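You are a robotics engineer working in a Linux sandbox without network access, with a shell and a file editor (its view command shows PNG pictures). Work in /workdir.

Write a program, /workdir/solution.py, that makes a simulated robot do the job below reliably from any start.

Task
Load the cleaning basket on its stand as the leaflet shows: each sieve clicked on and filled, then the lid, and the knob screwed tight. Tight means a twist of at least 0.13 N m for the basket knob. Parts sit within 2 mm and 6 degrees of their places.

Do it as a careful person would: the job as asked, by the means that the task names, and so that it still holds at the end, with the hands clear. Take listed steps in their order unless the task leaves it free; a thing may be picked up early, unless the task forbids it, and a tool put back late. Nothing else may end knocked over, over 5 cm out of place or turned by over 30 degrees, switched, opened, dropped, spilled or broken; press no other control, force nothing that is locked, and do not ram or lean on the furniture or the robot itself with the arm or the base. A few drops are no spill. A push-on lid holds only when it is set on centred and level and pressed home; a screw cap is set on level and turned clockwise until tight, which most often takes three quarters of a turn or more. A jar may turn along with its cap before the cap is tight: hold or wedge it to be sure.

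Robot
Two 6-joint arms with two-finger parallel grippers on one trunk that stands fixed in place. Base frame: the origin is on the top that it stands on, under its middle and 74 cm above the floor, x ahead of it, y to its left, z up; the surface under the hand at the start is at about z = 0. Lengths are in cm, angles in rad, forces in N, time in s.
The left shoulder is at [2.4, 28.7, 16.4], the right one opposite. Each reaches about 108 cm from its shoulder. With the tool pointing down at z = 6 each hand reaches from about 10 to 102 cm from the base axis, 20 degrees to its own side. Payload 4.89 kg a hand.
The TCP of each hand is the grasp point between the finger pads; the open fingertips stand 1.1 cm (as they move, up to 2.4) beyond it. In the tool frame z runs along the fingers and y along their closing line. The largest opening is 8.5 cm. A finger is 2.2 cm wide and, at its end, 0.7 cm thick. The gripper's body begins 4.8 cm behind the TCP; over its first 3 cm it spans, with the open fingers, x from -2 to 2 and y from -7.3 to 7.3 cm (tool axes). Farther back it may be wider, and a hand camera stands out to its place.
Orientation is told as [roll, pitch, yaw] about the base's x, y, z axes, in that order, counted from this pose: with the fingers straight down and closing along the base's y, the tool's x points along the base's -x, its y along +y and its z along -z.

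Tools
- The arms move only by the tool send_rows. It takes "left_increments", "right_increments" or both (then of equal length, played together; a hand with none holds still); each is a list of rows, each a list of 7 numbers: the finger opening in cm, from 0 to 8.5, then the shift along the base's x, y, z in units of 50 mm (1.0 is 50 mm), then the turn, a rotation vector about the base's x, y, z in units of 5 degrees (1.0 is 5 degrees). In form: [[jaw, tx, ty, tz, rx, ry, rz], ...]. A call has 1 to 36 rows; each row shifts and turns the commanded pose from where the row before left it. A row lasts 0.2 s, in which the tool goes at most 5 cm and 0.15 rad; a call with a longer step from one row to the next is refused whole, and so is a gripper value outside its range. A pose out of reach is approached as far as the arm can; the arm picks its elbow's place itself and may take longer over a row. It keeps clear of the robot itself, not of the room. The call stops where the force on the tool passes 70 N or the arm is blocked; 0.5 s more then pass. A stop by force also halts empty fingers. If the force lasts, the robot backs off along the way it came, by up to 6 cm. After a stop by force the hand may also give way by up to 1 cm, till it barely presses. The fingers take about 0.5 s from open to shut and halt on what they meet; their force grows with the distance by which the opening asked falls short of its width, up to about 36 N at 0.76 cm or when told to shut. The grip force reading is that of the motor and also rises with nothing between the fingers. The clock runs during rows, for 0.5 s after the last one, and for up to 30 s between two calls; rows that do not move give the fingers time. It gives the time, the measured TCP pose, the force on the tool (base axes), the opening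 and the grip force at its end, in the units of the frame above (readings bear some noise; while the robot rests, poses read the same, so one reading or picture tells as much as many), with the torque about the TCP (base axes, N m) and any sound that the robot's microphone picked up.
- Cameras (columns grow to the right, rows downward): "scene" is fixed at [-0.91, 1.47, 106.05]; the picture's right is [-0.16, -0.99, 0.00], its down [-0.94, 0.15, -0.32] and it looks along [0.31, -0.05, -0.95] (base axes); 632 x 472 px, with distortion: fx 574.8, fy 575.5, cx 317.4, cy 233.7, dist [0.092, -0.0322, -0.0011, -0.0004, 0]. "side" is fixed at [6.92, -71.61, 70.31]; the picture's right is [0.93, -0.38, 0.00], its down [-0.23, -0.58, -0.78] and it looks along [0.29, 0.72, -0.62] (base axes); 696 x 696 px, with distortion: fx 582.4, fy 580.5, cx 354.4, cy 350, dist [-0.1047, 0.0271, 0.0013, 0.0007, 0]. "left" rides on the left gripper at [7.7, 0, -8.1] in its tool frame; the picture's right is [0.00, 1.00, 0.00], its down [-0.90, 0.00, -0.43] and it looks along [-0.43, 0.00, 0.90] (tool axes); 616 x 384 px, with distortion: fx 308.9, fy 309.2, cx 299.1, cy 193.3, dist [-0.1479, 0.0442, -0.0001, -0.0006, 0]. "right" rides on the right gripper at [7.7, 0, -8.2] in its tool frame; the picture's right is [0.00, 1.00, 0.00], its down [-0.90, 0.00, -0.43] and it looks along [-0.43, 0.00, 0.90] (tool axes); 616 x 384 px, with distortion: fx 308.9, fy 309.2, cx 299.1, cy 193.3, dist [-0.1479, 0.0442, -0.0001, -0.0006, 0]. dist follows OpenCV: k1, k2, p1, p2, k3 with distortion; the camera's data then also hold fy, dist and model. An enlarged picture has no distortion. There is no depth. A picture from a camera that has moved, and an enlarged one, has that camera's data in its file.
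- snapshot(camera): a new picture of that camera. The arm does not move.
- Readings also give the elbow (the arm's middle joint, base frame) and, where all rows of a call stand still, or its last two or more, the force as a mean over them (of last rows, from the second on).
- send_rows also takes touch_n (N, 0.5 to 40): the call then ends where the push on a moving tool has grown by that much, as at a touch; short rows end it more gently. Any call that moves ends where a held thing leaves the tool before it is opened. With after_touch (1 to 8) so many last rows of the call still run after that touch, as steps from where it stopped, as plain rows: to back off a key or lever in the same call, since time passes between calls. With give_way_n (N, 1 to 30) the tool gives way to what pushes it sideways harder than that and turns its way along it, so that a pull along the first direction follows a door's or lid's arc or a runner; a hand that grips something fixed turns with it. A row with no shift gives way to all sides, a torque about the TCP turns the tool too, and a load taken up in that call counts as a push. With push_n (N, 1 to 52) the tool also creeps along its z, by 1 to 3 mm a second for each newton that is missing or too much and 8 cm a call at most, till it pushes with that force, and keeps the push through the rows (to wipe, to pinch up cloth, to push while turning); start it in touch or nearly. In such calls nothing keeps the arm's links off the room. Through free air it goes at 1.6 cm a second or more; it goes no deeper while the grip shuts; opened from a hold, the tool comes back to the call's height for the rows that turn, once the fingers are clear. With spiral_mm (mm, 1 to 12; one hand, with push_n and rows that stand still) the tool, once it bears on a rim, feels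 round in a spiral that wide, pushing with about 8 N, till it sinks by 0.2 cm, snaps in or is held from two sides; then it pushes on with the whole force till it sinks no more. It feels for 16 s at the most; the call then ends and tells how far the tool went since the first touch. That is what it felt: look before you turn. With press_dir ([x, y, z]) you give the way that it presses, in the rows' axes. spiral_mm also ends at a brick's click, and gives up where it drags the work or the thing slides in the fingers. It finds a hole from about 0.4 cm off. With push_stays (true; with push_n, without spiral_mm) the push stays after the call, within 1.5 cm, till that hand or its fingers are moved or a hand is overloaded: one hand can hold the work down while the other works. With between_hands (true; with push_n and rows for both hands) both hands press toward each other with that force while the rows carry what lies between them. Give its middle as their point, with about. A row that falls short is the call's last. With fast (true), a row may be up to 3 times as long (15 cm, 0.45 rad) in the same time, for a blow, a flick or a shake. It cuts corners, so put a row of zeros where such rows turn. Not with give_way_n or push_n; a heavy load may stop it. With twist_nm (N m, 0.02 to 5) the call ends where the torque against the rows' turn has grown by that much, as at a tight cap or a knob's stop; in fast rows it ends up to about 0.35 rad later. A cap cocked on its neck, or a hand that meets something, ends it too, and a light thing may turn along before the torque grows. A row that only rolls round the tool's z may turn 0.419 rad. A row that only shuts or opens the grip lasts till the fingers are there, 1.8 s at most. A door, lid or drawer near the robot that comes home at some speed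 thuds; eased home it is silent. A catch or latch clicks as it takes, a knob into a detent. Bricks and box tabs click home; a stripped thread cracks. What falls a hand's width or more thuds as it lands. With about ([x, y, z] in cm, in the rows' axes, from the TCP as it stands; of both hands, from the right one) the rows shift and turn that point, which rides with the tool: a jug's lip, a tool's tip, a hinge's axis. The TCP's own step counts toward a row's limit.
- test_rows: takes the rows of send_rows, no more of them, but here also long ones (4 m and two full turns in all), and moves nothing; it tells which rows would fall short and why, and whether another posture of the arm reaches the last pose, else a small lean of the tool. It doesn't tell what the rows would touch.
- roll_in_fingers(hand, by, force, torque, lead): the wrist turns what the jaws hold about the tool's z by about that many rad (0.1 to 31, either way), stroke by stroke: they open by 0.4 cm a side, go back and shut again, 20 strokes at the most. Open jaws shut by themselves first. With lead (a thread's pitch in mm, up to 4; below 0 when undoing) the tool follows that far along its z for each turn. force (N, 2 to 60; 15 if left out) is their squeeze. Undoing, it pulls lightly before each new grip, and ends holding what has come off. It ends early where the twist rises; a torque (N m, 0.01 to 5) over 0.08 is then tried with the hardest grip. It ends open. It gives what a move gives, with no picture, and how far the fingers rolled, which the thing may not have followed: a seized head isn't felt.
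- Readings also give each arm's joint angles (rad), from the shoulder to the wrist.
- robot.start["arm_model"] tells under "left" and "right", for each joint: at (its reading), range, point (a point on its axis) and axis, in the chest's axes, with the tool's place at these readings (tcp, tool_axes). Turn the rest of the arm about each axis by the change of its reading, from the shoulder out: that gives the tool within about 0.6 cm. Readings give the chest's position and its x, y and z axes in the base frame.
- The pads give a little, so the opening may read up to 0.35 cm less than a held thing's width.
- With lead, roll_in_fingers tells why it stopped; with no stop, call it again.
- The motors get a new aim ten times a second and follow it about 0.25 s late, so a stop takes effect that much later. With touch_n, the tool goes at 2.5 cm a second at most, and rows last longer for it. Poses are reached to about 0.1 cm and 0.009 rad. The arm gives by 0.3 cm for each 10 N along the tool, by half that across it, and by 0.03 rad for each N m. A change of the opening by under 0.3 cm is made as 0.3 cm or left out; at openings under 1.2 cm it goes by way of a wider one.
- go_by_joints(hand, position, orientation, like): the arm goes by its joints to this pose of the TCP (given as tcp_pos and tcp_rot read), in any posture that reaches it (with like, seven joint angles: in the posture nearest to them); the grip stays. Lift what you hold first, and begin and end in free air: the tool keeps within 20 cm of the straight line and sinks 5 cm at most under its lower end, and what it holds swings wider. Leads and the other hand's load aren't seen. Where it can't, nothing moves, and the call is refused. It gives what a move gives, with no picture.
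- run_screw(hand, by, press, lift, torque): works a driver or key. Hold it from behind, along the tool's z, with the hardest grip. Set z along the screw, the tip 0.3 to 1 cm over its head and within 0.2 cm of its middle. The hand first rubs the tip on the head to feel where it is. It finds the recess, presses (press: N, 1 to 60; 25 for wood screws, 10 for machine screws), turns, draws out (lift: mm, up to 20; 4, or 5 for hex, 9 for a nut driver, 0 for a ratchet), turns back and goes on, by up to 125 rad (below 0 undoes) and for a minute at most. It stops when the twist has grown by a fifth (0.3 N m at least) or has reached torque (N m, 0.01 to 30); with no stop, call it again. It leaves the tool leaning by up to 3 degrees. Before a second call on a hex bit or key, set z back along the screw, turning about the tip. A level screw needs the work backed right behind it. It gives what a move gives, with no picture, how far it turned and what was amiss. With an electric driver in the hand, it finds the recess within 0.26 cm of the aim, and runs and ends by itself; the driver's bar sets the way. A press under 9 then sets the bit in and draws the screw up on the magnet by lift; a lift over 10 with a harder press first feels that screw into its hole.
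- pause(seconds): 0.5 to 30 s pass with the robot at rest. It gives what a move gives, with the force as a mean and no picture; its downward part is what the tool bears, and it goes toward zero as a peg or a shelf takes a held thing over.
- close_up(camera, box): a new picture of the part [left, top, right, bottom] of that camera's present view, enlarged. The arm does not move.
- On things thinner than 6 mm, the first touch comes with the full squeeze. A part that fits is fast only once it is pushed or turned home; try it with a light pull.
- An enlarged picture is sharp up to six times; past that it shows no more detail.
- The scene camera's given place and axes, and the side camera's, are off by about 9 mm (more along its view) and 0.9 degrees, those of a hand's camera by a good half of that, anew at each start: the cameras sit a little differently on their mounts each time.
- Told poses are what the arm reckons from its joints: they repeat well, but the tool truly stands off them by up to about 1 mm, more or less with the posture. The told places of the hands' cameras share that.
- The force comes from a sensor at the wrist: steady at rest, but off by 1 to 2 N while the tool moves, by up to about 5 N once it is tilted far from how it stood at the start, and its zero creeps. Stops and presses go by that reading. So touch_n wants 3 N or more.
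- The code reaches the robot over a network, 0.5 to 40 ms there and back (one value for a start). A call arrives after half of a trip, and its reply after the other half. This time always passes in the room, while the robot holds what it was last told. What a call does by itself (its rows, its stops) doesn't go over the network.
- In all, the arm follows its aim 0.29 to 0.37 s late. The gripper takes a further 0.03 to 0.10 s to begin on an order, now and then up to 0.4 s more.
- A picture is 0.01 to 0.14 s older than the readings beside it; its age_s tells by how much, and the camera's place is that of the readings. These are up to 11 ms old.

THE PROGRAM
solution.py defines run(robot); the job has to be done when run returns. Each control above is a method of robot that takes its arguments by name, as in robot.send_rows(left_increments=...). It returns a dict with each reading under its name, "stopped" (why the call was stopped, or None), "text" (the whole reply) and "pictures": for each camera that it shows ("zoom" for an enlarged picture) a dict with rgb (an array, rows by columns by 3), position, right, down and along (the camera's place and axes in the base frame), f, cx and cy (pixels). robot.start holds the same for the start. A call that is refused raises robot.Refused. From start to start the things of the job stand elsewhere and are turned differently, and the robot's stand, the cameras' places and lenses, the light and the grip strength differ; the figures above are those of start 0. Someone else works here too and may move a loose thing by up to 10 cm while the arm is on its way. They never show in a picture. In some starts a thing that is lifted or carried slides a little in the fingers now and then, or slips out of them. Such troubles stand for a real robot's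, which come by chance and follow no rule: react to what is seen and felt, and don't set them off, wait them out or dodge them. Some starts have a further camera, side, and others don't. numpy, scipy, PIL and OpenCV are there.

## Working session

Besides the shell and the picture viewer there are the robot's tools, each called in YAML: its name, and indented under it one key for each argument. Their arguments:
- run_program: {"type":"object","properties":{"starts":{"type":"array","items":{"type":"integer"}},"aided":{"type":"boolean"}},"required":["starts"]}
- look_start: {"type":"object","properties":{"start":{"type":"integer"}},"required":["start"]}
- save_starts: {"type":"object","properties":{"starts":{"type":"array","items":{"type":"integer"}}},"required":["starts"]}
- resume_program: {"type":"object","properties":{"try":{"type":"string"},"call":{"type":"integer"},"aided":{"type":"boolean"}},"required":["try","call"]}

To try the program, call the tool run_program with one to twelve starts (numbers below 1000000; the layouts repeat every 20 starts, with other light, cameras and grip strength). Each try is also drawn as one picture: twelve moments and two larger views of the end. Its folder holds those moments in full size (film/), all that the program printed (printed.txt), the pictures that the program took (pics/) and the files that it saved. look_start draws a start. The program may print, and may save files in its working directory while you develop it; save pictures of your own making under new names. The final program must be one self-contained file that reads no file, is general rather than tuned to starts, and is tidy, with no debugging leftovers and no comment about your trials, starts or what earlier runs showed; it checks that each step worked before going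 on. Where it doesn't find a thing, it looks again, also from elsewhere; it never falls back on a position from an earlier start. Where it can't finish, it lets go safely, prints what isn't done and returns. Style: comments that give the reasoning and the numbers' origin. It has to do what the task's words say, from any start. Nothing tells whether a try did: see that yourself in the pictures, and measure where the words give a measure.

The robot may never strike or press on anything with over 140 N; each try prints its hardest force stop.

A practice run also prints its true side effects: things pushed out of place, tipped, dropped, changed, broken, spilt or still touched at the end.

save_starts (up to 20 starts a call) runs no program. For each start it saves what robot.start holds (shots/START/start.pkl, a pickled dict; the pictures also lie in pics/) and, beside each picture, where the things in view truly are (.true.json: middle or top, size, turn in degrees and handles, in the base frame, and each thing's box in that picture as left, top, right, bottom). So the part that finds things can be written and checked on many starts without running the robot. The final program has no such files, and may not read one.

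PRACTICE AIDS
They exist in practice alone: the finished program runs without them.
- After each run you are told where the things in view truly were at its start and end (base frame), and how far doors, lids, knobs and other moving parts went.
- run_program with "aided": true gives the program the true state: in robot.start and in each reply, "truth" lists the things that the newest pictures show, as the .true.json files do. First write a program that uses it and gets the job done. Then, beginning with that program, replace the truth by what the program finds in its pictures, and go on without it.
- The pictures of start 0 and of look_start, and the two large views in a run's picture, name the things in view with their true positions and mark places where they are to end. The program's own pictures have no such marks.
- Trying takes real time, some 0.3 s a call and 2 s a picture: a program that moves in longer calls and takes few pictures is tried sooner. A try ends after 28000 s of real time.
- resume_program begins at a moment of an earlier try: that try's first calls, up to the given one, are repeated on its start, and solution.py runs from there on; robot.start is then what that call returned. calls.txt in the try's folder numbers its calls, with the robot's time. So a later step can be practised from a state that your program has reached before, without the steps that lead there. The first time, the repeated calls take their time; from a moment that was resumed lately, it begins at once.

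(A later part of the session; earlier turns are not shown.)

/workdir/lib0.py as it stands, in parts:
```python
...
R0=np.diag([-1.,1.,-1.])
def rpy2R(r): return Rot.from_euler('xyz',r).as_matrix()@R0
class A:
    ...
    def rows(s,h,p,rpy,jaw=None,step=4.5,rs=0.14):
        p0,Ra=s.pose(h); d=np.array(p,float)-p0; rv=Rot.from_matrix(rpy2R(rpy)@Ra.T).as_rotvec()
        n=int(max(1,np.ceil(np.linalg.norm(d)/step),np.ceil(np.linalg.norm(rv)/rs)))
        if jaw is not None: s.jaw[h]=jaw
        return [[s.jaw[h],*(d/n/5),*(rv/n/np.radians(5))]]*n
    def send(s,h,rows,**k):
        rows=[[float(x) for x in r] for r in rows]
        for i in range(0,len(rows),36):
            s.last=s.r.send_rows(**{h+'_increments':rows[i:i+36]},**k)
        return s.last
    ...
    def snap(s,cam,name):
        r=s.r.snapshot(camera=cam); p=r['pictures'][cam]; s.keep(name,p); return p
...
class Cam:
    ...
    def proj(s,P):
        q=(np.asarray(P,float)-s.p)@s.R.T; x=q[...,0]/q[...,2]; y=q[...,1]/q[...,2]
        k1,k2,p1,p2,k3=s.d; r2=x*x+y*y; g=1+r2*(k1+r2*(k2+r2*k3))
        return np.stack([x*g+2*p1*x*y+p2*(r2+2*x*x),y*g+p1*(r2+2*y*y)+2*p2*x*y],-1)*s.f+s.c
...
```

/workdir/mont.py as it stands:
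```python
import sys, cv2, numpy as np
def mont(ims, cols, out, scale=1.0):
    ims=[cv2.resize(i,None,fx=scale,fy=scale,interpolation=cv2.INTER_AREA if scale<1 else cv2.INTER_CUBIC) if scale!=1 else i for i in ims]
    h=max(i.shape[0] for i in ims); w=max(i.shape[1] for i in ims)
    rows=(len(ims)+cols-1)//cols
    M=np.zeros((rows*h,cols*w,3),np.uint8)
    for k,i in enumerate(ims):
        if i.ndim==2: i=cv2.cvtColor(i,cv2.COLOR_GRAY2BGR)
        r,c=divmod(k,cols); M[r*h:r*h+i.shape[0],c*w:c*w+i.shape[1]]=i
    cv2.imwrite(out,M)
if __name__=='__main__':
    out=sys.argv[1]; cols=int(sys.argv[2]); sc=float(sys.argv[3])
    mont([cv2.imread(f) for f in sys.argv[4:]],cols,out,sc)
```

```bash
cd /workdir; grep TOUCH runs/005_start4/printed.txt | cut -c1-100; python3 - <<'E'
exec(open('/workdir/lib0.py').read())
from mont import mont
for h in('left','right'):
    for k in range(11):
        p=pickle.load(open(f'runs/005_start4/cal_{h}{k}.pkl','rb')); R=rpy2R(p['rpy']); c=Cam(p)
        print(h,k,np.round(R.T@(c.p-p['tcp']),3),np.round(R.T@c.R[2],4),np.round(R.T@c.R[0],4),p['tcp'],p['f'],p['age_s'])
mont([cv2.imread(f'runs/005_start4/cal_right{k}.png') for k in range(11)],4,'v/a.png',0.6)
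E
```

```text
TOUCH left 8.5 [20.02, 2.95, 1.15] [-0.2, 1.0, 1.6] 8.53 stopped in row 26 (left hand): the force on
TOUCH left 6 [20.06, 3.04, 1.96] [0.1, 0.5, 1.7] 6.03 stopped in row 33 (left hand): the force on th
TOUCH left 5 [19.95, 3.03, 2.17] [0.3, 0.0, 1.7] 5.05 stopped in row 28 (left hand): the force on th
TOUCH left 4 [20.04, 2.95, 2.3] [0.4, -0.4, 1.7] 4.03 stopped in row 29 (left hand): the force on th
TOUCH left 3 [19.98, 3.02, 2.41] [-0.2, -0.6, 0.9] 3.04 stopped in row 24 (left hand): the force on 
TOUCH left 2 [19.97, 3.02, 2.48] [0.2, -0.4, 0.5] 2.03 stopped in row 23 (left hand): the force on t
TOUCH left 0 [20.0, 2.97, 2.43] [0.3, 0.2, 1.0] 0.0 stopped in row 23 (left hand): the force on the 
TOUCH right 8.5 [19.95, -2.93, 1.07] [0.2, 0.7, 2.2] 8.53 stopped in row 27 (right hand): the force 
TOUCH right 6 [19.97, -2.98, 1.87] [0.5, 1.0, 1.5] 6.03 stopped in row 36 (right hand): the force on
TOUCH right 5 [20.05, -3.05, 2.09] [0.6, 1.3, 1.1] 5.05 stopped in row 31 (right hand): the force on
TOUCH right 4 [19.96, -2.94, 2.24] [-0.2, 0.6, 1.2] 4.03 stopped in row 29 (right hand): the force o
TOUCH right 3 [20.0, -2.98, 2.36] [0.1, 0.5, 1.7] 3.04 stopped in row 26 (right hand): the force on 
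TOUCH right 2 [20.01, -3.03, 2.4] [0.0, 1.1, 1.7] 2.03 stopped in row 24 (right hand): the force on 
TOUCH right 0 [20.02, -3.04, 2.4] [-0.3, 1.0, 0.1] 0.0 stopped in row 27 (right hand): the force on 
left 0 [ 7.663  0.039 -8.17 ] [-4.325e-01  2.000e-04  9.016e-01] [-1.3e-03  1.0e+00 -8.0e-04] [30.89, -0.35, 8.06] 640.7 0.045
left 1 [ 7.661 -0.047 -8.195] [-0.4305 -0.002   0.9026] [-8.0e-04  1.0e+00  1.8e-03] [30.88, -0.34, 7.94] 637.1 0.036
left 2 [ 7.714  0.064 -8.17 ] [-0.4308  0.0011  0.9024] [-1.0e-04  1.0e+00 -1.3e-03] [30.91, -0.36, 7.89] 633.6 0.052
left 3 [ 7.701  0.016 -8.181] [-0.4304  0.0025  0.9026] [ 1.0e-04  1.0e+00 -2.7e-03] [30.93, -0.24, 20.06] 1047.8 0.05
left 4 [ 7.665 -0.034 -8.162] [-0.4304 -0.0016  0.9027] [-4.0e-04  1.0e+00  1.6e-03] [30.93, -0.24, 20.07] 1057.5 0.046
left 5 [ 7.655e+00  2.000e-03 -8.197e+00] [-0.4326  0.001   0.9016] [ 2.0e-04  1.0e+00 -1.1e-03] [30.89, -0.35, 19.96] 1047.8 0.027
left 6 [ 7.679  0.017 -8.178] [-0.4321 -0.0013  0.9018] [-3.0e-04  1.0e+00  1.3e-03] [25.95, -0.34, 10.0] 784.2 0.049
left 7 [ 7.666 -0.012 -8.153] [-4.321e-01  6.000e-04  9.018e-01] [-7.e-04  1.e+00 -1.e-03] [30.83, 6.7, 9.98] 677.8 0.037
left 8 [ 7.631  0.036 -8.192] [-4.312e-01 -1.000e-04  9.023e-01] [-0.e+00  1.e+00  1.e-04] [30.91, -7.32, 9.96] 677.5 0.034
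left 9 [ 7.674  0.019 -8.162] [-4.317e-01 -9.000e-04  9.020e-01] [-5.e-04  1.e+00  7.e-04] [34.94, -0.31, 9.08] 676.4 0.046
left 10 [ 7.646  0.044 -8.174] [-4.311e-01 -9.000e-04  9.023e-01] [-1.2e-03  1.0e+00  4.0e-04] [30.95, -0.29, 8.99] 614.9 0.042
right 0 [ 7.803  0.064 -8.159] [-4.321e-01  2.000e-04  9.018e-01] [8.e-04 1.e+00 2.e-04] [30.85, -0.26, 7.97] 640.4 0.051
right 1 [ 7.627  0.125 -8.205] [-0.4297 -0.0013  0.903 ] [-2.0e-04  1.0e+00  1.3e-03] [30.97, -0.3, 8.01] 637.1 0.032
right 2 [ 7.785 -0.119 -8.18 ] [-0.4307  0.0023  0.9025] [-7.0e-04  1.0e+00 -2.9e-03] [30.93, -0.3, 7.93] 636.8 0.038
right 3 [ 7.793 -0.082 -8.19 ] [-0.4294  0.002   0.9031] [-1.0e-04  1.0e+00 -2.2e-03] [30.83, -0.26, 20.0] 1048.6 0.026
right 4 [ 7.625  0.101 -8.145] [-0.4298 -0.0024  0.9029] [-8.0e-04  1.0e+00  2.3e-03] [30.9, -0.24, 20.0] 1047.8 0.032
right 5 [ 7.758  0.088 -8.192] [-4.314e-01  9.000e-04  9.022e-01] [ 3.e-04  1.e+00 -8.e-04] [30.89, -0.34, 20.04] 1057.5 0.046
right 6 [ 7.798  0.094 -8.152] [-4.319e-01 -2.000e-04  9.019e-01] [-7.e-04  1.e+00 -1.e-04] [25.88, -0.39, 10.06] 788.1 0.034
right 7 [ 7.755  0.06  -8.197] [-4.314e-01  1.000e-04  9.022e-01] [-2.e-04  1.e+00 -1.e-04] [30.9, 6.72, 9.95] 677.1 0.023
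right 8 [ 7.746  0.097 -8.204] [-4.317e-01 -8.000e-04  9.020e-01] [-5.e-04  1.e+00  6.e-04] [30.89, -7.3, 9.93] 677.8 0.043
right 9 [ 7.793  0.069 -8.142] [-4.330e-01  1.000e-04  9.014e-01] [-3.e-04  1.e+00 -2.e-04] [35.06, -0.3, 9.04] 673.1 0.044
right 10 [ 7.772  0.096 -8.162] [-4.322e-01 -4.000e-04  9.018e-01] [-8.e-04  1.e+00  1.e-04] [30.88, -0.29, 9.0] 622.5 0.03
```

View /workdir/v/a.png

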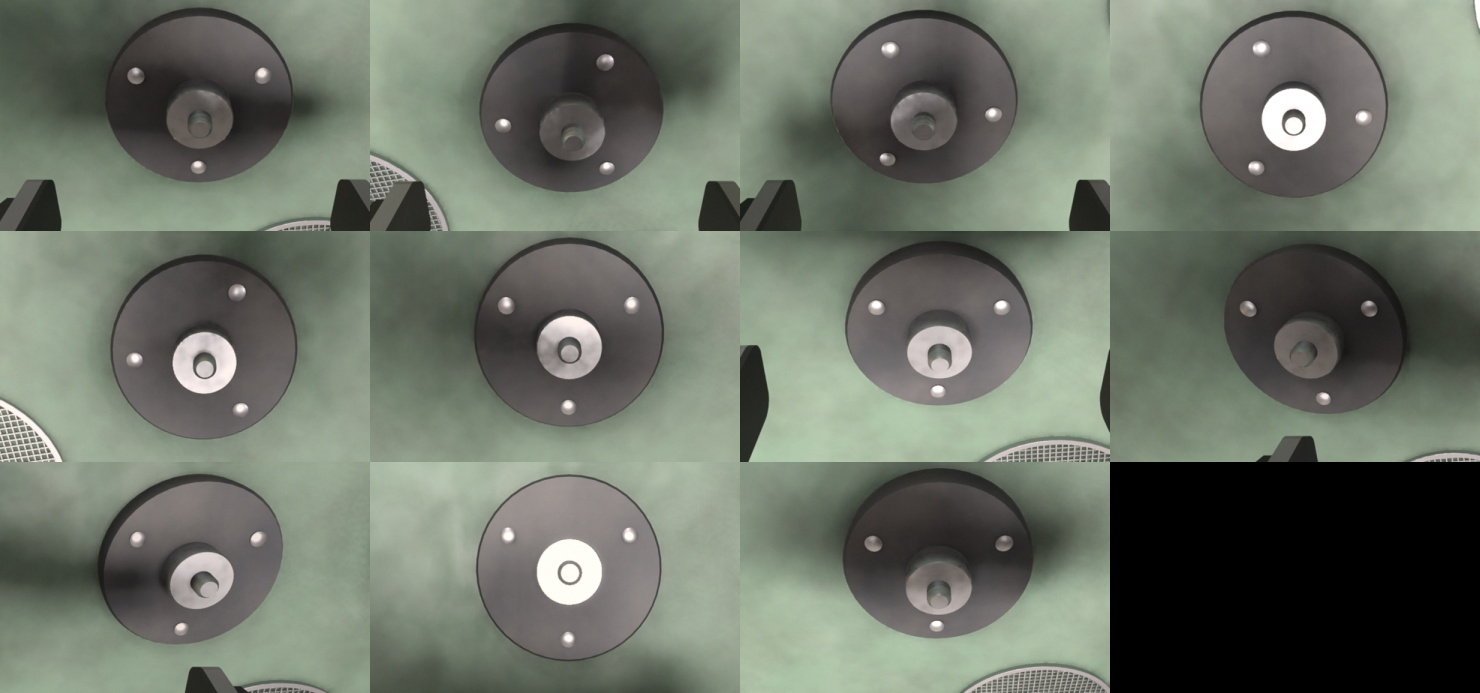

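```bash
cd /workdir; cat > meas.py <<'E'
exec(open('/workdir/lib0.py').read())
from scipy.optimize import least_squares
from mont import mont
def load(f):
    p=pickle.load(open(f,'rb')); c=Cam(p); c.raw=p
    c.img=cv2.GaussianBlur(p['rgb'].astype(np.float32),(0,0),1.0)
    c.p0=c.p.copy(); c.R0=c.R.copy()
    return c
def correct(c,x):
    c.p=c.p0+c.R0.T@x[:3]; c.R=Rot.from_rotvec(x[3:6]).as_matrix()@c.R0
def sample(img,uv):
    sh=uv.shape[:-1]; m=uv.reshape(-1,2).astype(np.float32); n=len(m); pad=(-n)%1000
    m=np.concatenate([m,np.zeros((pad,2),np.float32)]).reshape(-1,1000,2)
    return cv2.remap(img,m,None,cv2.INTER_LINEAR,borderMode=cv2.BORDER_REPLICATE).reshape(-1,3)[:n].reshape(*sh,3)
def circ(C,r,z,a): 
    e=np.stack([np.cos(a),np.sin(a),0*a],-1); return np.array([C[0],C[1],z])+r*e, np.stack([-np.sin(a),np.cos(a),0*a],-1)
def normals(c,P,T):
    u=c.proj(P); t=c.proj(P+0.01*T)-u; t/=np.linalg.norm(t,axis=-1,keepdims=True); return u,np.stack([t[...,1],-t[...,0]],-1)
def arc(c,C,side,n=60):
    a0=np.arctan2(c.p[1]-C[1],c.p[0]-C[0])
    if side=='all': return a0+np.arange(n)*2*np.pi/n
    return a0+(0 if side=='near' else np.pi)+np.linspace(-1.25,1.25,n//2)
def edges(c,P,T,sig):
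    u,n=normals(c,P,T); K=int(3*sig)+3; k=np.arange(-K,K+1.)
    I=sample(c.img,u[:,None]+k[None,:,None]*n[:,None]); D=np.linalg.norm(I[:,2:]-I[:,:-2],axis=-1); k=k[1:-1]
    pk=(D[:,1:-1]>=D[:,2:])&(D[:,1:-1]>D[:,:-2]); S=pk*D[:,1:-1]/(D[:,1:-1]+10)*np.exp(-k[1:-1]**2/2/sig**2)
    j=S.argmax(1)+1; i=np.arange(len(u)); a,b,d=D[i,j-1],D[i,j],D[i,j+1]
    off=k[j]+0.5*(a-d)/np.minimum(a-2*b+d,-1e-6).clip(None,-1e-6)*(S.max(1)>0)
    H,W=c.img.shape[:2]; ok=(u[:,0]>2)&(u[:,0]<W-3)&(u[:,1]>2)&(u[:,1]<H-3)
    return u+off[:,None]*n,n,S.max(1)*ok
def rz(cams,C,rs,zs,side='all'):
    M=np.zeros((len(zs),len(rs)))
    for c in cams:
        a=arc(c,C,side); e=np.stack([np.cos(a),np.sin(a),0*a],-1); T=np.stack([-np.sin(a),np.cos(a),0*a],-1)
        P=np.array([C[0],C[1],0])+rs[None,:,None,None]*e[None,None]+zs[:,None,None,None]*np.array([0,0,1.])
        u,n=normals(c,P,T); D=np.linalg.norm(sample(c.img,u+n)-sample(c.img,u-n),axis=-1)
        M+=(D/(D+15)).mean(-1)/len(cams)
    return M
def peaks(M,rs,zs,n=12):
    from scipy.ndimage import maximum_filter
    I=np.argwhere(M==maximum_filter(M,7)); I=sorted(I,key=lambda i:-M[i[0],i[1]])[:n]
    return [(round(rs[j],2),round(zs[i],2),round(M[i,j],2)) for i,j in I]
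def draw(c,C,model,up=2):
    im=cv2.resize(c.rgb[...,::-1].copy(),None,fx=up,fy=up,interpolation=cv2.INTER_CUBIC)
    for m in model:
        r,z,s=m[:3]; CC=np.array(C[:2])+(m[3] if len(m)>3 else 0)
        for u in c.proj(circ(CC,r,z,arc(c,CC,s))[0]): cv2.circle(im,tuple(np.round((u+.5)*up-.5).astype(int).tolist()),1,(255,0,255),-1)
    return im
E
cat > cal1.py <<'E'
exec(open('/workdir/meas.py').read())
import sys
out={}
for h in('left','right'):
  for mode in('cam','tcp'):
    cams=[load(f'runs/005_start4/cal_{h}{k}.pkl') for k in range(11)]
    if mode=='tcp':
        Rs=[rpy2R(c.raw['rpy']) for c in cams]
        M=np.mean([c.R0@R for c,R in zip(cams,Rs)],0); u,_,vt=np.linalg.svd(M); M=u@vt
        for c,R in zip(cams,Rs): c.p0=np.array(c.raw['tcp'])+R@np.array([7.7,0,-8.18]); c.R0=M@R.T
    sides=['near','far','all','all']
    x=np.r_[np.zeros(6),30.9,-0.3, 4.2,0,4.2,0.75,1.38,2.0,0.35,2.9]
    for it,sig in enumerate([12,10,8,6,4,3,2,2,1.5,1.5]):
        obs=[]
        for c in cams:
            correct(c,x)
            for j,s in enumerate(sides):
                if it<3 and j>1: continue
                a=arc(c,x[6:8],s); P,T=circ(x[6:8],x[8+2*j],x[9+2*j],a); obs.append((c,j,a)+edges(c,P,T,sig))
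        x0=x.copy()
        def res(x):
            o=[]
            for c,j,a,u,n,w in obs:
                correct(c,x); o.append(((c.proj(circ(x[6:8],x[8+2*j],x[9+2*j],a)[0])-u)*n).sum(1)*w)
            return np.r_[np.concatenate(o),(x-x0)*1]
        r=least_squares(res,x,loss='soft_l1',f_scale=0.5); x=r.x
    print(h,mode,np.round(x,3),'rms',np.sqrt(np.mean(r.fun**2)),np.median(np.abs(r.fun)))
    for c in cams: correct(c,x)
    # per view residual shift
    sh=[]
    for c in cams:
        ob=[o for o in obs if o[0] is c]
        f=lambda d:np.concatenate([((c.proj(circ(x[6:8]+d,x[8+2*j],x[9+2*j],a)[0])-u)*n).sum(1)*w for _,j,a,u,n,w in ob])
        sh.append(least_squares(f,[0,0],loss='soft_l1',f_scale=.5).x)
    print(np.round(np.array(sh).T,3))
    if mode=='cam':
        out[h]=x
        rs=np.arange(0.2,4.5,0.01); zs=np.arange(-0.3,3.3,0.02)
        for s in('all','near','far'): print(s,[tuple(map(float,p)) for p in peaks(rz(cams,x[6:8],rs,zs,s),rs,zs,7)])
pickle.dump(out,open('cal4.pkl','wb'))
E
python3 cal1.py
```

```text
left cam [ 2.4000e-02 -2.2100e-01  4.1400e-01 -9.0000e-03 -3.0000e-03  2.0000e-03
  3.0616e+01 -2.2000e-02  4.2080e+00  2.0600e-01  4.1850e+00  9.3700e-01
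  1.3690e+00  2.3040e+00  3.6000e-01  3.1000e+00] rms 0.352345549671834 0.2309892087617775
[[-0.005 -0.003 -0.001  0.003  0.006  0.01  -0.026  0.005  0.003 -0.004
  -0.008]
 [-0.005  0.011 -0.011  0.001 -0.003  0.002 -0.007 -0.002  0.005  0.005
  -0.001]]
all [(1.38, 2.28, 0.78), (4.06, 1.1, 0.63), (4.22, 0.86, 0.59), (0.49, 2.94, 0.58), (0.36, 3.12, 0.58), (0.53, 2.4, 0.57), (0.53, 2.82, 0.56)]
near [(1.37, 2.24, 0.72), (4.21, 0.18, 0.69), (0.5, 2.32, 0.68), (4.06, 1.08, 0.67), (0.36, 3.12, 0.6), (0.55, 2.7, 0.54), (0.47, 3.28, 0.53)]
far [(1.37, 2.3, 0.83), (4.18, 0.94, 0.69), (0.5, 2.92, 0.65), (4.05, 1.12, 0.62), (0.35, 3.14, 0.53), (0.59, 1.82, 0.42), (0.59, 1.72, 0.42)]
left tcp [ 3.7000e-02 -3.0200e-01  4.4500e-01 -7.0000e-03 -3.0000e-03 -1.0000e-03
  3.0536e+01 -4.0000e-02  4.2110e+00  1.0100e-01  4.1920e+00  8.7000e-01
  1.3710e+00  2.2320e+00  3.6000e-01  3.0300e+00] rms 0.36786090512915326 0.24630734026635548
[[-0.006 -0.003 -0.004  0.003  0.002 -0.011 -0.003  0.004  0.009  0.002
   0.001]
 [-0.021 -0.011 -0.001 -0.     0.007 -0.005  0.003 -0.002 -0.     0.025
  -0.008]]
right cam [-2.1600e-01 -1.3000e-01 -1.7100e-01  5.0000e-03  1.0000e-03  1.0000e-03
  3.0439e+01  4.3000e-02  4.0620e+00  9.9800e-01  4.1790e+00  8.5200e-01
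  1.3700e+00  2.2000e+00  3.6400e-01  3.0150e+00] rms 0.4186895137638334 0.29890037438717976
[[-0.023 -0.013 -0.023 -0.002 -0.002  0.037 -0.005  0.021  0.024 -0.002
  -0.004]
 [ 0.005  0.006  0.     0.003 -0.02   0.007  0.01  -0.007 -0.001 -0.003
   0.001]]
all [(1.37, 2.2, 0.8), (4.06, 1.02, 0.63), (0.36, 3.02, 0.63), (0.52, 2.26, 0.59), (0.53, 2.6, 0.58), (0.5, 2.84, 0.58), (4.21, 0.8, 0.57)]
near [(1.36, 2.14, 0.76), (0.49, 2.18, 0.73), (4.21, 0.1, 0.69), (0.36, 3.02, 0.69), (4.06, 1.0, 0.66), (0.54, 2.58, 0.6), (0.47, 3.24, 0.56)]
far [(1.37, 2.2, 0.82), (4.19, 0.84, 0.68), (4.07, 1.0, 0.64), (0.5, 2.82, 0.63), (0.39, 3.0, 0.55), (0.57, 2.14, 0.46), (0.2, 1.28, 0.4)]
right tcp [-2.5100e-01 -1.1100e-01 -1.9300e-01  2.0000e-03 -0.0000e+00 -0.0000e+00
  3.0476e+01 -4.8000e-02  4.2160e+00  8.9000e-02  4.1910e+00  8.2700e-01
  1.3690e+00  2.1980e+00  3.6200e-01  3.0030e+00] rms 0.36764908940197016 0.26537145385426286
[[ 0.005  0.034  0.005 -0.003 -0.014 -0.001  0.021 -0.005 -0.003  0.001
   0.001]
 [ 0.009  0.01   0.016 -0.001 -0.005 -0.008 -0.001  0.012 -0.004  0.004
  -0.009]]
```

```bash
cd /workdir; cat > geo1.py <<'E'
exec(open('/workdir/meas.py').read())
cal=pickle.load(open('cal4.pkl','rb'))
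OFF={'left':np.array([0.116,-0.022,0.10]),'right':np.array([-0.06,0.043,0.0])}
def L(run,n,h):
    c=load(f'runs/{run}_start4/{n}.pkl'); correct(c,cal[h]); c.p=c.p-OFF[h]; return c
def centre(c,C,model,sigs=(10,6,4,2,1.5)):
    C=np.array(C,float)
    for sig in sigs:
        ob=[(r,z,arc(c,C,s)) for r,z,s in model]; ob=[(r,z,a)+edges(c,*circ(C,r,z,a),sig) for r,z,a in ob]
        C=least_squares(lambda C:np.concatenate([((c.proj(circ(C,r,z,a)[0])-u)*n).sum(1)*w for r,z,a,u,n,w in ob]),C,loss='soft_l1').x
    return C
def show(cams,C,rs,zs,sides=('all','near','far'),n=9):
    for s in sides: print('  ',s,[tuple(map(float,p)) for p in peaks(rz(cams,C,rs,zs,s),rs,zs,n)])
def search(cams,C,rs,zs):
    # centre that makes the rz map sharpest
    best=None
    for st in(0.08,0.03,0.01):
        c=[(np.sort(rz(cams,C+st*np.array([i,j]),rs,zs).ravel())[-30:].mean(),i,j) for i in(-1,0,1) for j in(-1,0,1)]
        _,i,j=max(c); C=C+st*np.array([i,j])
    return C
if __name__=='__main__':
  A_=np.arange
  for name,cams,C,m0,rs,zs in[
    ('red',[L('003','red_top','left'),L('004','red_low','right'),L('004','red_low2','right')],(28.2,14.3),[(5.65,2,'all'),(.8,2.2,'all')],A_(.2,5.9,.015),A_(-.2,3.4,.03)),
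    ('yel',[L('003','yel_top','left'),L('004','yel_low','right'),L('004','yel_low2','right')],(30.4,35.1),[(5.65,2,'all'),(.8,2.2,'all')],A_(.2,5.9,.015),A_(-.2,3.4,.03)),
    ('blu',[L('003','blu_top','left'),L('003','blu_low','left'),L('003','blu_low2','left')],(43.9,20.4),[(5.65,2,'all'),(.8,2.2,'all')],A_(.1,5.9,.015),A_(-.2,4.6,.03)),
    ('lid',[L('003','lid_top','left'),L('003','lid_low','left'),L('003','lid_low2','left')],(43.3,6.5),[(5.65,.2,'all'),(1.05,1.1,'all')],A_(.2,5.9,.015),A_(-.2,1.4,.02)),
    ('case',[L('004','case_top','right'),L('004','case_low','right')],(30.7,-16),[(1.5,2.4,'all'),(1.35,2.4,'all')],A_(.8,2,.01),A_(.6,2.6,.02)),
    ('bez',[L('004','bez_top','right'),L('004','bez_low','right')],(36.2,-16.7),[(1.6,2.1,'all'),(1.42,2.1,'all')],A_(.8,2,.01),A_(.6,2.6,.02)),
    ('cov',[L('004','cov_top','right'),L('004','cov_low','right')],(41.8,-17.3),[(1.55,1.8,'all'),(.95,2.1,'all')],A_(.5,2,.01),A_(.6,2.6,.02)),
    ('knob',[L('004','knob_top','right')],(7.4,-17.5),[(1.35,1.7,'all'),(.9,1.7,'all')],A_(.5,2,.01),np.array([1.7])),
    ]:
    C=centre(cams[0],C,m0); print(name,C); show(cams,C,rs,zs,('all','near','far') if name!='knob' else ('all',))
E
python3 geo1.py
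```

```text
red [28.18043223 14.33585179]
   all [(0.38, -0.14, 0.67), (0.37, 3.34, 0.65), (5.33, 2.08, 0.63), (0.38, 2.89, 0.62), (0.37, 3.1, 0.62), (0.44, 0.1, 0.62), (0.35, 2.08, 0.6), (5.14, 1.84, 0.6), (0.4, 2.26, 0.6)]
   near [(0.43, -0.05, 0.8), (0.38, 0.07, 0.79), (0.95, 0.16, 0.77), (0.38, 0.67, 0.76), (0.4, 2.26, 0.72), (5.36, 2.08, 0.68), (0.4, 2.11, 0.67), (0.37, 3.1, 0.67), (5.17, 1.87, 0.67)]
   far [(0.44, -0.2, 0.79), (0.32, 3.37, 0.76), (0.38, 2.89, 0.7), (5.35, 2.05, 0.68), (5.06, 2.17, 0.67), (0.38, 0.46, 0.65), (0.79, 3.22, 0.65), (5.18, 1.81, 0.64), (5.63, 1.96, 0.64)]
yel [30.40211942 35.18566582]
   all [(0.85, 2.26, 0.64), (5.36, 2.05, 0.62), (5.63, 2.05, 0.6), (0.37, 3.1, 0.6), (0.41, 2.23, 0.6), (0.37, 1.96, 0.57), (5.3, 2.23, 0.55), (0.47, 0.01, 0.54), (0.94, 0.37, 0.54)]
   near [(0.41, 2.23, 0.76), (0.88, 2.29, 0.7), (0.91, 0.34, 0.7), (0.43, -0.02, 0.7), (0.4, 1.99, 0.67), (0.56, 0.07, 0.65), (5.36, 2.05, 0.59), (0.38, 3.1, 0.59), (0.86, 2.5, 0.59)]
   far [(5.33, 2.05, 0.7), (5.66, 1.9, 0.69), (5.6, 2.08, 0.67), (5.29, 2.23, 0.64), (5.08, 2.17, 0.64), (0.34, 3.1, 0.63), (0.38, 1.84, 0.63), (0.32, 2.8, 0.62), (0.37, 1.66, 0.6)]
blu [43.94143517 20.43263059]
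   all [(0.84, 2.32, 0.68), (0.24, 2.29, 0.66), (0.16, 4.06, 0.65), (0.18, 3.85, 0.65), (0.18, 3.64, 0.64), (0.18, 3.04, 0.64), (0.16, 3.46, 0.62), (0.18, 2.71, 0.62), (0.18, 2.83, 0.62)]
   near [(0.2, 0.04, 0.83), (0.24, 2.29, 0.77), (0.19, 3.88, 0.7), (0.84, 2.32, 0.7), (0.91, 0.43, 0.7), (0.19, 3.58, 0.7), (0.18, 3.07, 0.69), (0.2, 4.09, 0.69), (0.22, 1.96, 0.69)]
   far [(0.28, -0.2, 0.83), (0.22, 2.14, 0.67), (0.18, 4.06, 0.66), (5.32, 2.11, 0.65), (0.19, 3.64, 0.65), (5.06, 2.23, 0.65), (0.84, 2.32, 0.64), (0.16, 3.85, 0.64), (0.24, 1.78, 0.64)]
lid [43.23782782  6.46796187]
   all [(1.12, 1.08, 0.63), (0.34, 1.14, 0.63), (1.36, 1.24, 0.62), (2.71, 0.2, 0.62), (5.35, 0.34, 0.61), (2.3, 0.88, 0.61), (2.18, 0.78, 0.61), (1.94, 0.64, 0.61), (2.17, 0.58, 0.6)]
   near [(0.35, 1.16, 0.67), (1.1, 1.08, 0.67), (3.05, 0.06, 0.62), (1.27, 0.18, 0.62), (1.36, 0.24, 0.62), (2.02, 0.26, 0.62), (3.26, 0.76, 0.62), (2.68, 0.5, 0.62), (2.0, 0.4, 0.61)]
   far [(0.38, 1.12, 0.68), (1.52, 0.94, 0.65), (1.13, 1.14, 0.65), (5.36, 0.32, 0.64), (1.21, 1.06, 0.63), (5.71, 0.08, 0.63), (1.87, 0.72, 0.63), (1.67, 0.86, 0.62), (2.2, 0.52, 0.62)]
case [ 30.65283888 -15.97968511]
   all [(1.36, 2.42, 0.64), (1.44, 1.5, 0.62), (1.54, 2.42, 0.62), (1.38, 2.28, 0.6), (1.54, 2.28, 0.59), (1.6, 1.66, 0.59), (1.17, 1.78, 0.58), (1.16, 1.86, 0.57), (1.55, 2.16, 0.55)]
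   near [(1.59, 1.64, 0.73), (1.44, 1.44, 0.7), (1.37, 2.42, 0.69), (1.55, 2.3, 0.66), (1.39, 2.12, 0.62), (1.54, 2.44, 0.61), (1.18, 1.12, 0.61), (1.52, 2.58, 0.6), (1.64, 0.98, 0.6)]
   far [(1.43, 1.54, 0.7), (1.37, 2.32, 0.69), (1.14, 1.82, 0.68), (1.53, 2.42, 0.67), (1.36, 2.44, 0.65), (1.62, 1.36, 0.64), (1.35, 2.58, 0.62), (1.55, 2.14, 0.61), (1.33, 1.62, 0.6)]
bez [ 36.18415007 -16.61351492]
   all [(1.43, 2.1, 0.67), (1.63, 2.12, 0.66), (1.25, 1.86, 0.64), (1.68, 1.56, 0.6), (1.45, 1.7, 0.59), (1.74, 2.0, 0.57), (1.66, 1.9, 0.57), (1.41, 2.28, 0.55), (1.62, 2.26, 0.54)]
   near [(1.42, 2.08, 0.72), (1.67, 1.56, 0.71), (1.74, 1.64, 0.66), (1.29, 1.94, 0.66), (1.71, 0.86, 0.66), (1.51, 0.64, 0.65), (1.64, 1.88, 0.65), (1.24, 1.9, 0.64), (1.62, 2.1, 0.62)]
   far [(1.65, 2.1, 0.81), (1.27, 1.84, 0.77), (1.5, 1.64, 0.73), (1.46, 2.06, 0.7), (1.45, 2.26, 0.68), (1.7, 1.5, 0.66), (1.22, 2.42, 0.62), (1.67, 1.9, 0.61), (1.24, 2.26, 0.61)]
cov [ 41.77640168 -17.28316491]
   all [(1.54, 1.98, 0.66), (1.56, 1.74, 0.57), (1.2, 0.6, 0.54), (1.1, 2.26, 0.52), (1.14, 1.94, 0.52), (0.89, 2.12, 0.52), (0.96, 2.12, 0.5), (1.62, 0.92, 0.5), (1.16, 1.68, 0.49)]
   near [(1.56, 1.74, 0.68), (1.54, 1.98, 0.68), (1.16, 1.68, 0.66), (1.22, 0.62, 0.64), (1.61, 0.94, 0.61), (1.17, 1.44, 0.6), (1.13, 1.84, 0.57), (1.12, 2.28, 0.56), (0.91, 1.5, 0.53)]
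   far [(1.53, 1.98, 0.64), (0.96, 2.12, 0.58), (1.11, 1.96, 0.56), (0.89, 2.1, 0.56), (1.11, 2.26, 0.54), (1.56, 1.68, 0.49), (1.05, 0.6, 0.49), (0.97, 0.6, 0.48), (1.2, 0.6, 0.48)]
knob [  7.40930478 -17.50393397]
   all [(0.85, 1.7, 0.59), (1.33, 1.7, 0.45), (1.25, 1.7, 0.4), (1.47, 1.7, 0.13), (1.51, 1.7, 0.13), (0.51, 1.7, 0.09), (1.11, 1.7, 0.08), (0.59, 1.7, 0.07), (0.63, 1.7, 0.07)]
```

```bash
cd /workdir; cat > geo2.py <<'E'
exec(open('/workdir/geo1.py').read().split("if __name__")[0])
def fitgeo(cams,C,yaw,R,model,sigs=(6,4,3,2,1.5,1.5),free=True):
    # model rows: r,z,side,tri
    x=np.r_[np.tile(C,len(cams)),yaw,R,np.ravel([m[:2] for m in model])]; b=2*len(cams)
    def cs(x,i,m): 
        C=x[2*i:2*i+2]
        return [C+x[b+1]*np.array([np.cos(a),np.sin(a)]) for a in x[b]+np.arange(3)*2*np.pi/3] if m[3] else [C]
    for sig in sigs:
        ob=[]
        for i,c in enumerate(cams):
            for j,m in enumerate(model):
                for k,CC in enumerate(cs(x,i,m)):
                    a=arc(c,CC,m[2]); ob.append((i,j,k,a)+edges(c,*circ(CC,*x[b+2+2*j:b+4+2*j],a),sig))
        x0=x.copy()
        def res(x): 
            P=x[:b].reshape(-1,2)
            return np.concatenate([((cams[i].proj(circ(cs(x,i,model[j])[k],*x[b+2+2*j:b+4+2*j],a)[0])-u)*n).sum(1)*w for i,j,k,a,u,n,w in ob]+[(x-x0)*3,(P-P.mean(0)).ravel()*150])
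        x=least_squares(res,x,loss='soft_l1',f_scale=.5).x
    print(np.round(x[:b],2),'yaw',np.degrees(x[b]).round(1),'R',x[b+1].round(3),[(*np.round(x[b+2+2*j:b+4+2*j],2).tolist(),m[2]) for j,m in enumerate(model)])
    ims=[]
    for i,c in enumerate(cams):
        mm=[(*x[b+2+2*j:b+4+2*j],m[2],CC-x[2*i:2*i+2]) for j,m in enumerate(model) for CC in cs(x,i,m)]
        ims.append(cv2.rotate(draw(c,x[2*i:2*i+2],mm),cv2.ROTATE_180)[:,200:1032])
    return ims
r=np.radians
base=[(5.34,2.05,'all',0),(5.65,2.05,'far',0),(5.65,1.8,'near',0),(.85,2.3,'all',0),(.36,3.1,'all',0)]
I=[]
I+=fitgeo([L('003','red_top','left'),L('004','red_low','right'),L('004','red_low2','right')],(28.18,14.33),r(158+90),3.1,base+[(1.0,1.3,'all',1),(1.25,0.2,'near',1)])[::2]
I+=fitgeo([L('003','yel_top','left'),L('004','yel_low','right'),L('004','yel_low2','right')],(30.4,35.18),r(-96+90),3.1,base+[(1.05,1.2,'all',1),(1.33,0.2,'near',1)])[1:]
I+=fitgeo([L('003','blu_top','left'),L('003','blu_low','left'),L('003','blu_low2','left')],(43.94,20.43),r(180),3.1,base[:4]+[(.2,4.4,'all',0),(1.85,.55,'all',1),(1.6,0.5,'all',1),(1.85,0.2,'near',1),(1.6,0.2,'far',1)])[::2]
mont(I,3,'v/a.png',0.75)
E
python3 geo2.py
```

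```text
[28.17 14.34 28.11 14.33 28.11 14.34] yaw 247.7 R 3.098 [(5.34, 2.08, 'all'), (5.61, 2.09, 'far'), (5.69, 1.79, 'near'), (0.84, 2.29, 'all'), (0.36, 3.11, 'all'), (1.0, 1.41, 'all'), (1.23, 0.23, 'near')]
[30.38 35.17 30.36 35.17 30.36 35.18] yaw -6.2 R 3.105 [(5.35, 2.06, 'all'), (5.61, 2.08, 'far'), (5.68, 1.81, 'near'), (0.84, 2.28, 'all'), (0.36, 3.1, 'all'), (1.12, 1.2, 'all'), (1.36, 0.29, 'near')]
[43.93 20.43 43.89 20.43 43.9  20.42] yaw 180.4 R 3.098 [(5.35, 2.12, 'all'), (5.63, 1.99, 'far'), (5.66, 1.86, 'near'), (0.83, 2.35, 'all'), (0.22, 4.46, 'all'), (1.93, 0.71, 'all'), (1.6, 0.56, 'all'), (1.92, 0.37, 'near'), (1.63, 0.21, 'far')]
```

View /workdir/v/a.png

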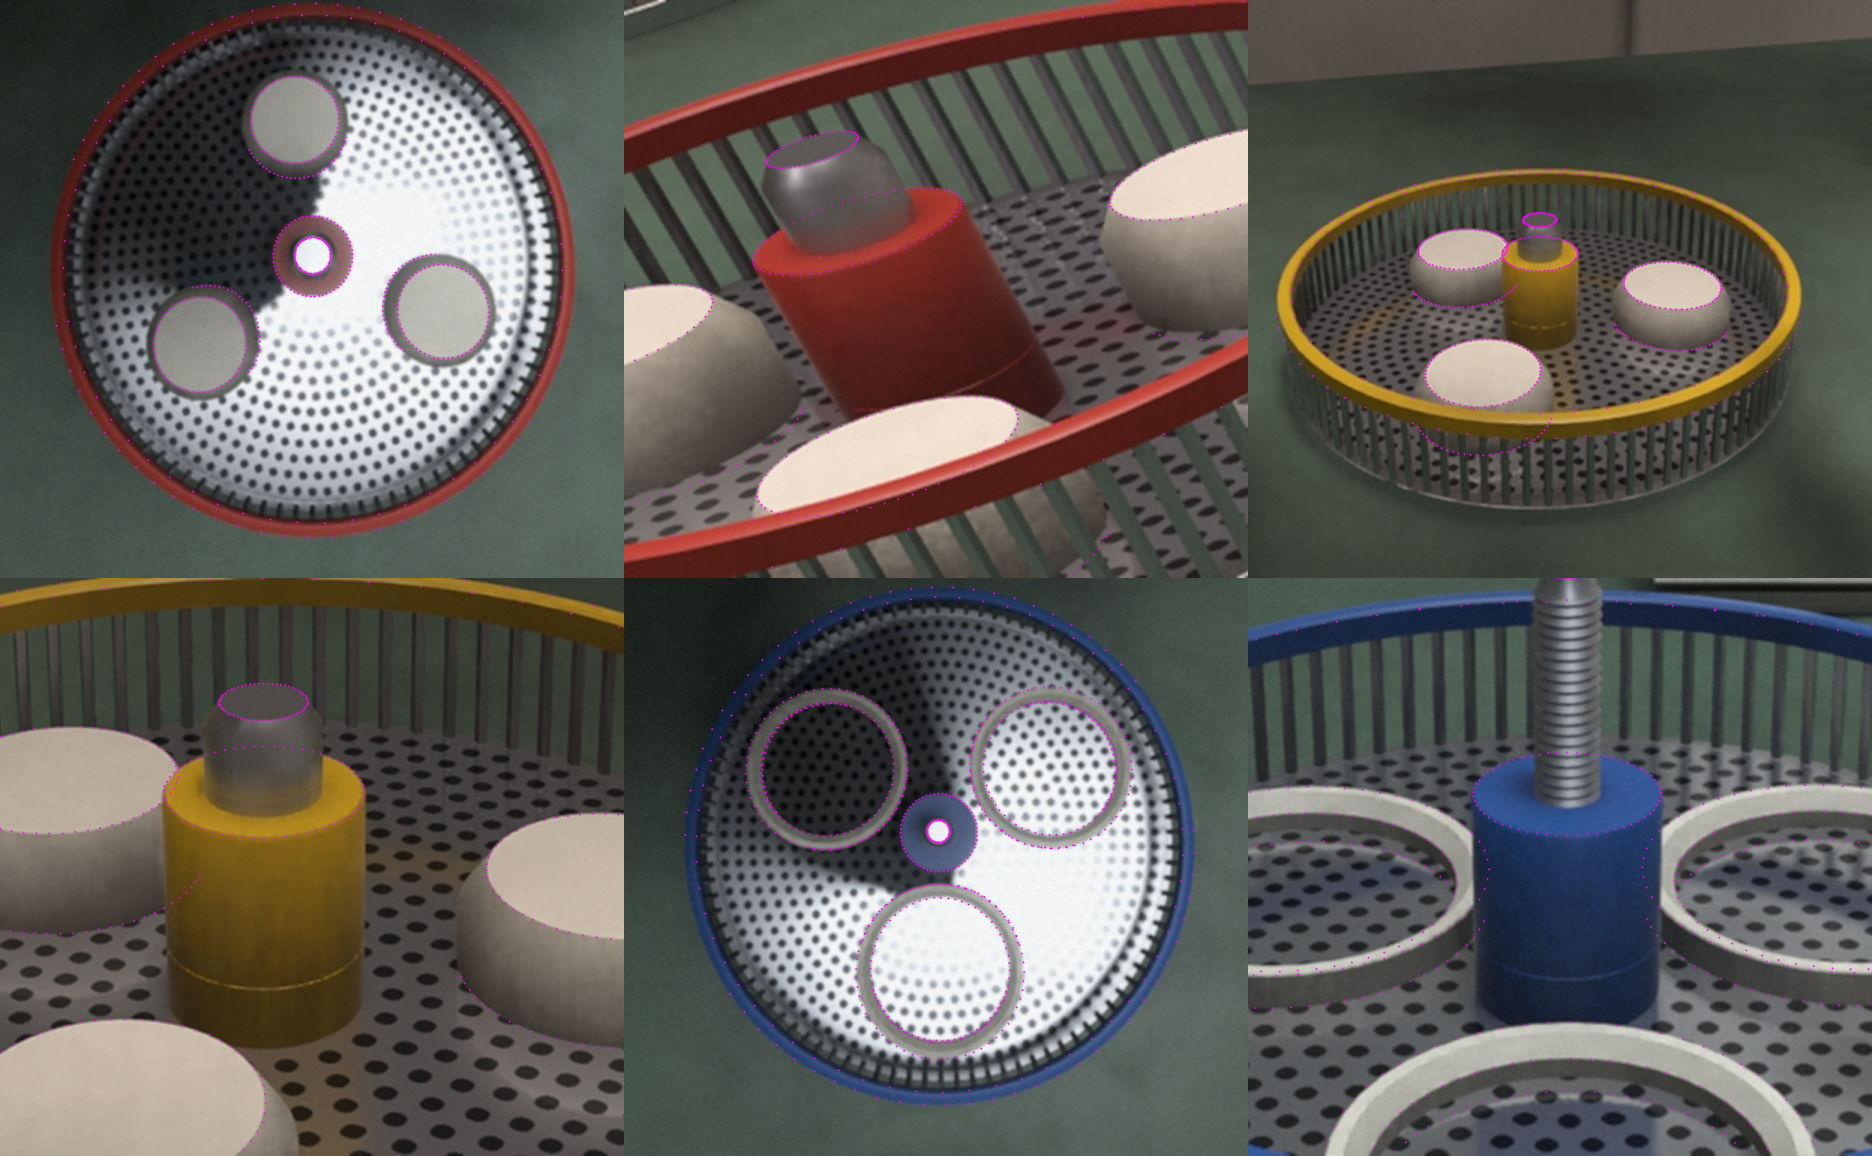

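```bash
cd /workdir; cat lib0.py > solution.py; cat >> solution.py <<'E'
def run(robot):
    a=A(robot); h='left'
    def pr(tag,r=None):
        r=r or a.last
        extra=[l for l in r['text'].split('\n') if not l.startswith(('left_','right_','chest','t:','left joints','right joints'))]
        print(tag,r['t'],r[h+'_tcp_pos'],r[h+'_tcp_rot'],'F',r[h+'_contact_force'],'T',r[h+'_wrist_torque'],'w',r[h+'_grip_width'],r[h+'_grip_force'],extra,[k for k in r if not k.startswith(('left','right','chest')) and k not in('t','text','stopped','pictures','truth')])
    def go(p,rpy=(0,0,0),jaw=None,step=4.5,**k):
        a.send(h,a.rows(h,p,rpy,jaw,step),**k); pr('go')
    P=np.array([28.2,14.3,0])
    go(P+[0,0,8],jaw=4)
    for i in range(4): go(P+[0,0,8])
    for i in range(3): a.send(h,[[4,0,0,0,0,0,0]]); pr('still')
    for i in range(4): a.send(h,[[4,0,0,-0.1,0,0,0]]); pr('down')
    for i in range(3): a.send(h,[[4,0.01,0,0,0,0,0]]); pr('x')
    go(P+[0,0,3.95],jaw=2.6); go(P+[0,0,3.95])
    a.send(h,[[0,0,0,0,0,0,0]]*2); a.jaw[h]=0; pr('shut')
    a.snap(h,'grip')
    go(P+[0,0,9]); a.snap(h,'held'); a.last=robot.pause(seconds=1); pr('pause')
    S=np.array([30.53,-0.04,0])
    go(S+[0,0,8]); go(S+[0,0,7.3]);go(S+[0,0,7.3])
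    a.snap('scene','over')
    for i in range(24):
        a.send(h,[[0,0,0,-0.02,0,0,0]]); pr('step')
        if a.last[h+'_contact_force'][2]>38: break
    a.snap(h,'on')
    a.send(h,[[0,0,0,0.05,0,0,0]]*4,touch_n=3); pr('up')
    for i in range(8):
        a.send(h,[[0,0,0,0.02,0,0,0]]); pr('pull')
        if a.last[h+'_contact_force'][2]<-5: break
    for i in range(3):
        a.send(h,[[0,0,0,0,0,0,-1]]); pr('turn')
    a.send(h,[[3,0,0,0,0,0,0]]*3); a.jaw[h]=3; pr('open')
    go(S+[0,0,15]); a.snap(h,'after')
E
```

```text
(no output)
```

run_program:
  starts: [4]

```text
start 4: the program ran to its end; ended at 61 s after 66 calls; force stops 0; side effects: none; picture: runs/006_start4/film.png
truly, at the start (base frame, cm): empty steel case middle [30.7, -16.0, 2.0], turned -117.0 degrees; empty steel case middle [29.9, -22.2, 2.0], turned -92.0 degrees; empty steel case middle [29.2, -28.3, 2.0], turned -67.0 degrees; gold bezel middle [36.2, -16.7, 1.8], turned -117.0 degrees; gold bezel middle [35.5, -22.8, 1.8], turned -92.0 degrees; gold bezel middle [34.8, -29.0, 1.8], turned -67.0 degrees; copper case cover middle [41.8, -17.3, 1.8], turned -117.0 degrees; copper case cover middle [41.1, -23.5, 1.8], turned -92.0 degrees; copper case cover middle [40.3, -29.6, 1.8], turned -67.0 degrees; gauze lid middle [43.3, 6.5, 0.6], turned -175.0 degrees; red rimmed sieve middle [28.2, 14.3, 1.6], turned 158.0 degrees; yellow rimmed sieve middle [30.4, 35.1, 1.6], turned -96.0 degrees; blue rimmed sieve middle [43.9, 20.4, 2.2], turned 90.0 degrees; basket knob middle [7.4, -17.5, 0.9], turned 53.0 degrees; basket leaflet middle [63.4, -1.9, 13.3], turned -90.0 degrees; winding key middle [38.9, -41.2, 2.3], turned -90.0 degrees
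truly, at the end (base frame, cm): empty steel case middle [30.7, -16.0, 2.0], turned -117.0 degrees; empty steel case middle [29.9, -22.2, 2.0], turned -92.0 degrees; empty steel case middle [29.2, -28.3, 2.0], turned -67.0 degrees; gold bezel middle [36.2, -16.7, 1.8], turned -117.0 degrees; gold bezel middle [35.5, -22.8, 1.8], turned -92.0 degrees; gold bezel middle [34.8, -29.0, 1.8], turned -67.0 degrees; copper case cover middle [41.8, -17.3, 1.8], turned -117.0 degrees; copper case cover middle [41.1, -23.5, 1.8], turned -92.0 degrees; copper case cover middle [40.3, -29.6, 1.8], turned -67.0 degrees; gauze lid middle [43.3, 6.5, 0.6], turned -175.0 degrees; red rimmed sieve middle [30.5, 0.0, 3.9], turned 141.0 degrees; yellow rimmed sieve middle [30.4, 35.1, 1.6], turned -96.0 degrees; blue rimmed sieve middle [43.9, 20.4, 2.2], turned 90.0 degrees; basket knob middle [7.4, -17.5, 0.9], turned 53.0 degrees; case parts board middle [35.5, -22.8, 0.9], turned -97.0 degrees; basket leaflet middle [63.4, -1.9, 13.3], turned -90.0 degrees
0.001, 0.0, 0.002] F [-3.3, 4.5, 20.0] T [-0.02, 0.13, 0.0] w 1.68 32.3 [] []
step 42.6 [30.58, -0.07, 6.27] [0.001, -0.002, 0.002] F [-4.3, 4.8, 22.4] T [0.04, 0.08, 0.02] w 1.68 32.5 [] []
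step 43.5 [30.61, -0.06, 6.06] [0.001, -0.002, 0.002] F [-2.5, 3.9, 19.4] T [0.04, 0.05, 0.02] w 1.68 32.9 [] []
step 44.4 [30.63, -0.07, 5.91] [0.001, -0.002, 0.002] F [-3.0, 4.1, 20.5] T [-0.02, 0.05, 0.03] w 1.68 32.4 [] []
step 45.3 [30.63, -0.07, 5.8] [0.002, -0.004, 0.003] F [-0.8, 3.8, 20.4] T [0.01, 0.03, 0.02] w 1.68 32.6 [] []
step 46.2 [30.63, -0.07, 5.75] [0.002, -0.004, 0.003] F [-1.1, 3.9, 21.4] T [0.03, 0.0, 0.03] w 1.68 32.7 [] []
step 47.1 [30.63, -0.09, 5.73] [0.002, -0.004, 0.003] F [-1.2, 4.1, 21.4] T [0.03, 0.0, 0.02] w 1.68 32.4 [] []
up 48.8 [30.61, -0.06, 5.75] [0.002, -0.002, 0.002] F [1.1, 0.4, 1.4] T [-0.03, 0.0, -0.01] w 1.68 32.7 ["stopped in row 4 (left hand): the force on the tool changed by as much as was asked; the commanded pose now lies on the row's line, as far along as the tool got"] ['stopped in row 4 (left hand)']
pull 49.7 [30.61, -0.05, 5.82] [0.002, -0.002, 0.002] F [0.9, -0.3, -0.1] T [0.02, 0.04, -0.01] w 1.68 32.8 [] []
pull 50.6 [30.61, -0.04, 5.93] [0.002, 0.0, 0.002] F [0.7, -0.1, 0.2] T [0.02, 0.06, 0.0] w 1.68 32.6 [] []
pull 51.5 [30.61, -0.08, 6.01] [0.002, -0.002, 0.002] F [0.1, 0.0, 0.3] T [0.0, 0.03, -0.01] w 1.68 32.7 [] []
pull 52.4 [30.63, -0.03, 6.14] [0.002, -0.002, 0.002] F [0.1, 0.0, 0.0] T [-0.01, 0.03, -0.01] w 1.68 32.2 [] []
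pull 53.4 [30.6, -0.03, 6.23] [0.002, 0.0, 0.002] F [0.6, -0.1, -0.1] T [0.01, 0.09, -0.01] w 1.68 33.0 [] []
pull 54.3 [30.61, -0.04, 6.33] [0.002, 0.0, 0.002] F [0.4, -0.1, -0.2] T [0.01, 0.06, -0.01] w 1.68 32.6 [] []
pull 55.2 [30.62, -0.04, 6.41] [0.002, 0.0, 0.002] F [0.4, -0.3, -0.2] T [0.03, 0.06, -0.01] w 1.68 32.8 [] []
pull 56.1 [30.6, -0.05, 6.51] [0.002, 0.0, 0.002] F [-0.2, 0.0, -0.4] T [-0.01, -0.03, -0.01] w 1.68 32.7 [] []
turn 57.0 [30.6, -0.05, 6.49] [0.002, -0.002, -0.087] F [-0.3, 0.0, -0.2] T [-0.01, -0.04, 0.0] w 1.68 33.3 [] []
turn 57.9 [30.6, -0.05, 6.55] [0.002, -0.002, -0.173] F [0.2, 0.1, -0.1] T [-0.02, 0.03, -0.01] w 1.68 32.9 [] []
turn 58.8 [30.6, -0.05, 6.5] [0.002, -0.002, -0.26] F [0.5, 0.2, -0.2] T [-0.04, 0.07, -0.01] w 1.68 33.5 [] []
open 60.3 [30.59, -0.05, 6.51] [0.002, 0.003, -0.26] F [0.7, 0.3, 0.7] T [-0.03, 0.1, -0.01] w 2.96 0.0 [] []
go 61.5 [30.5, -0.04, 15.0] [-0.002, 0.0, 0.0] F [0.4, 0.1, 0.7] T [0.01, 0.05, -0.02] w 2.96 0.1 [] []
```

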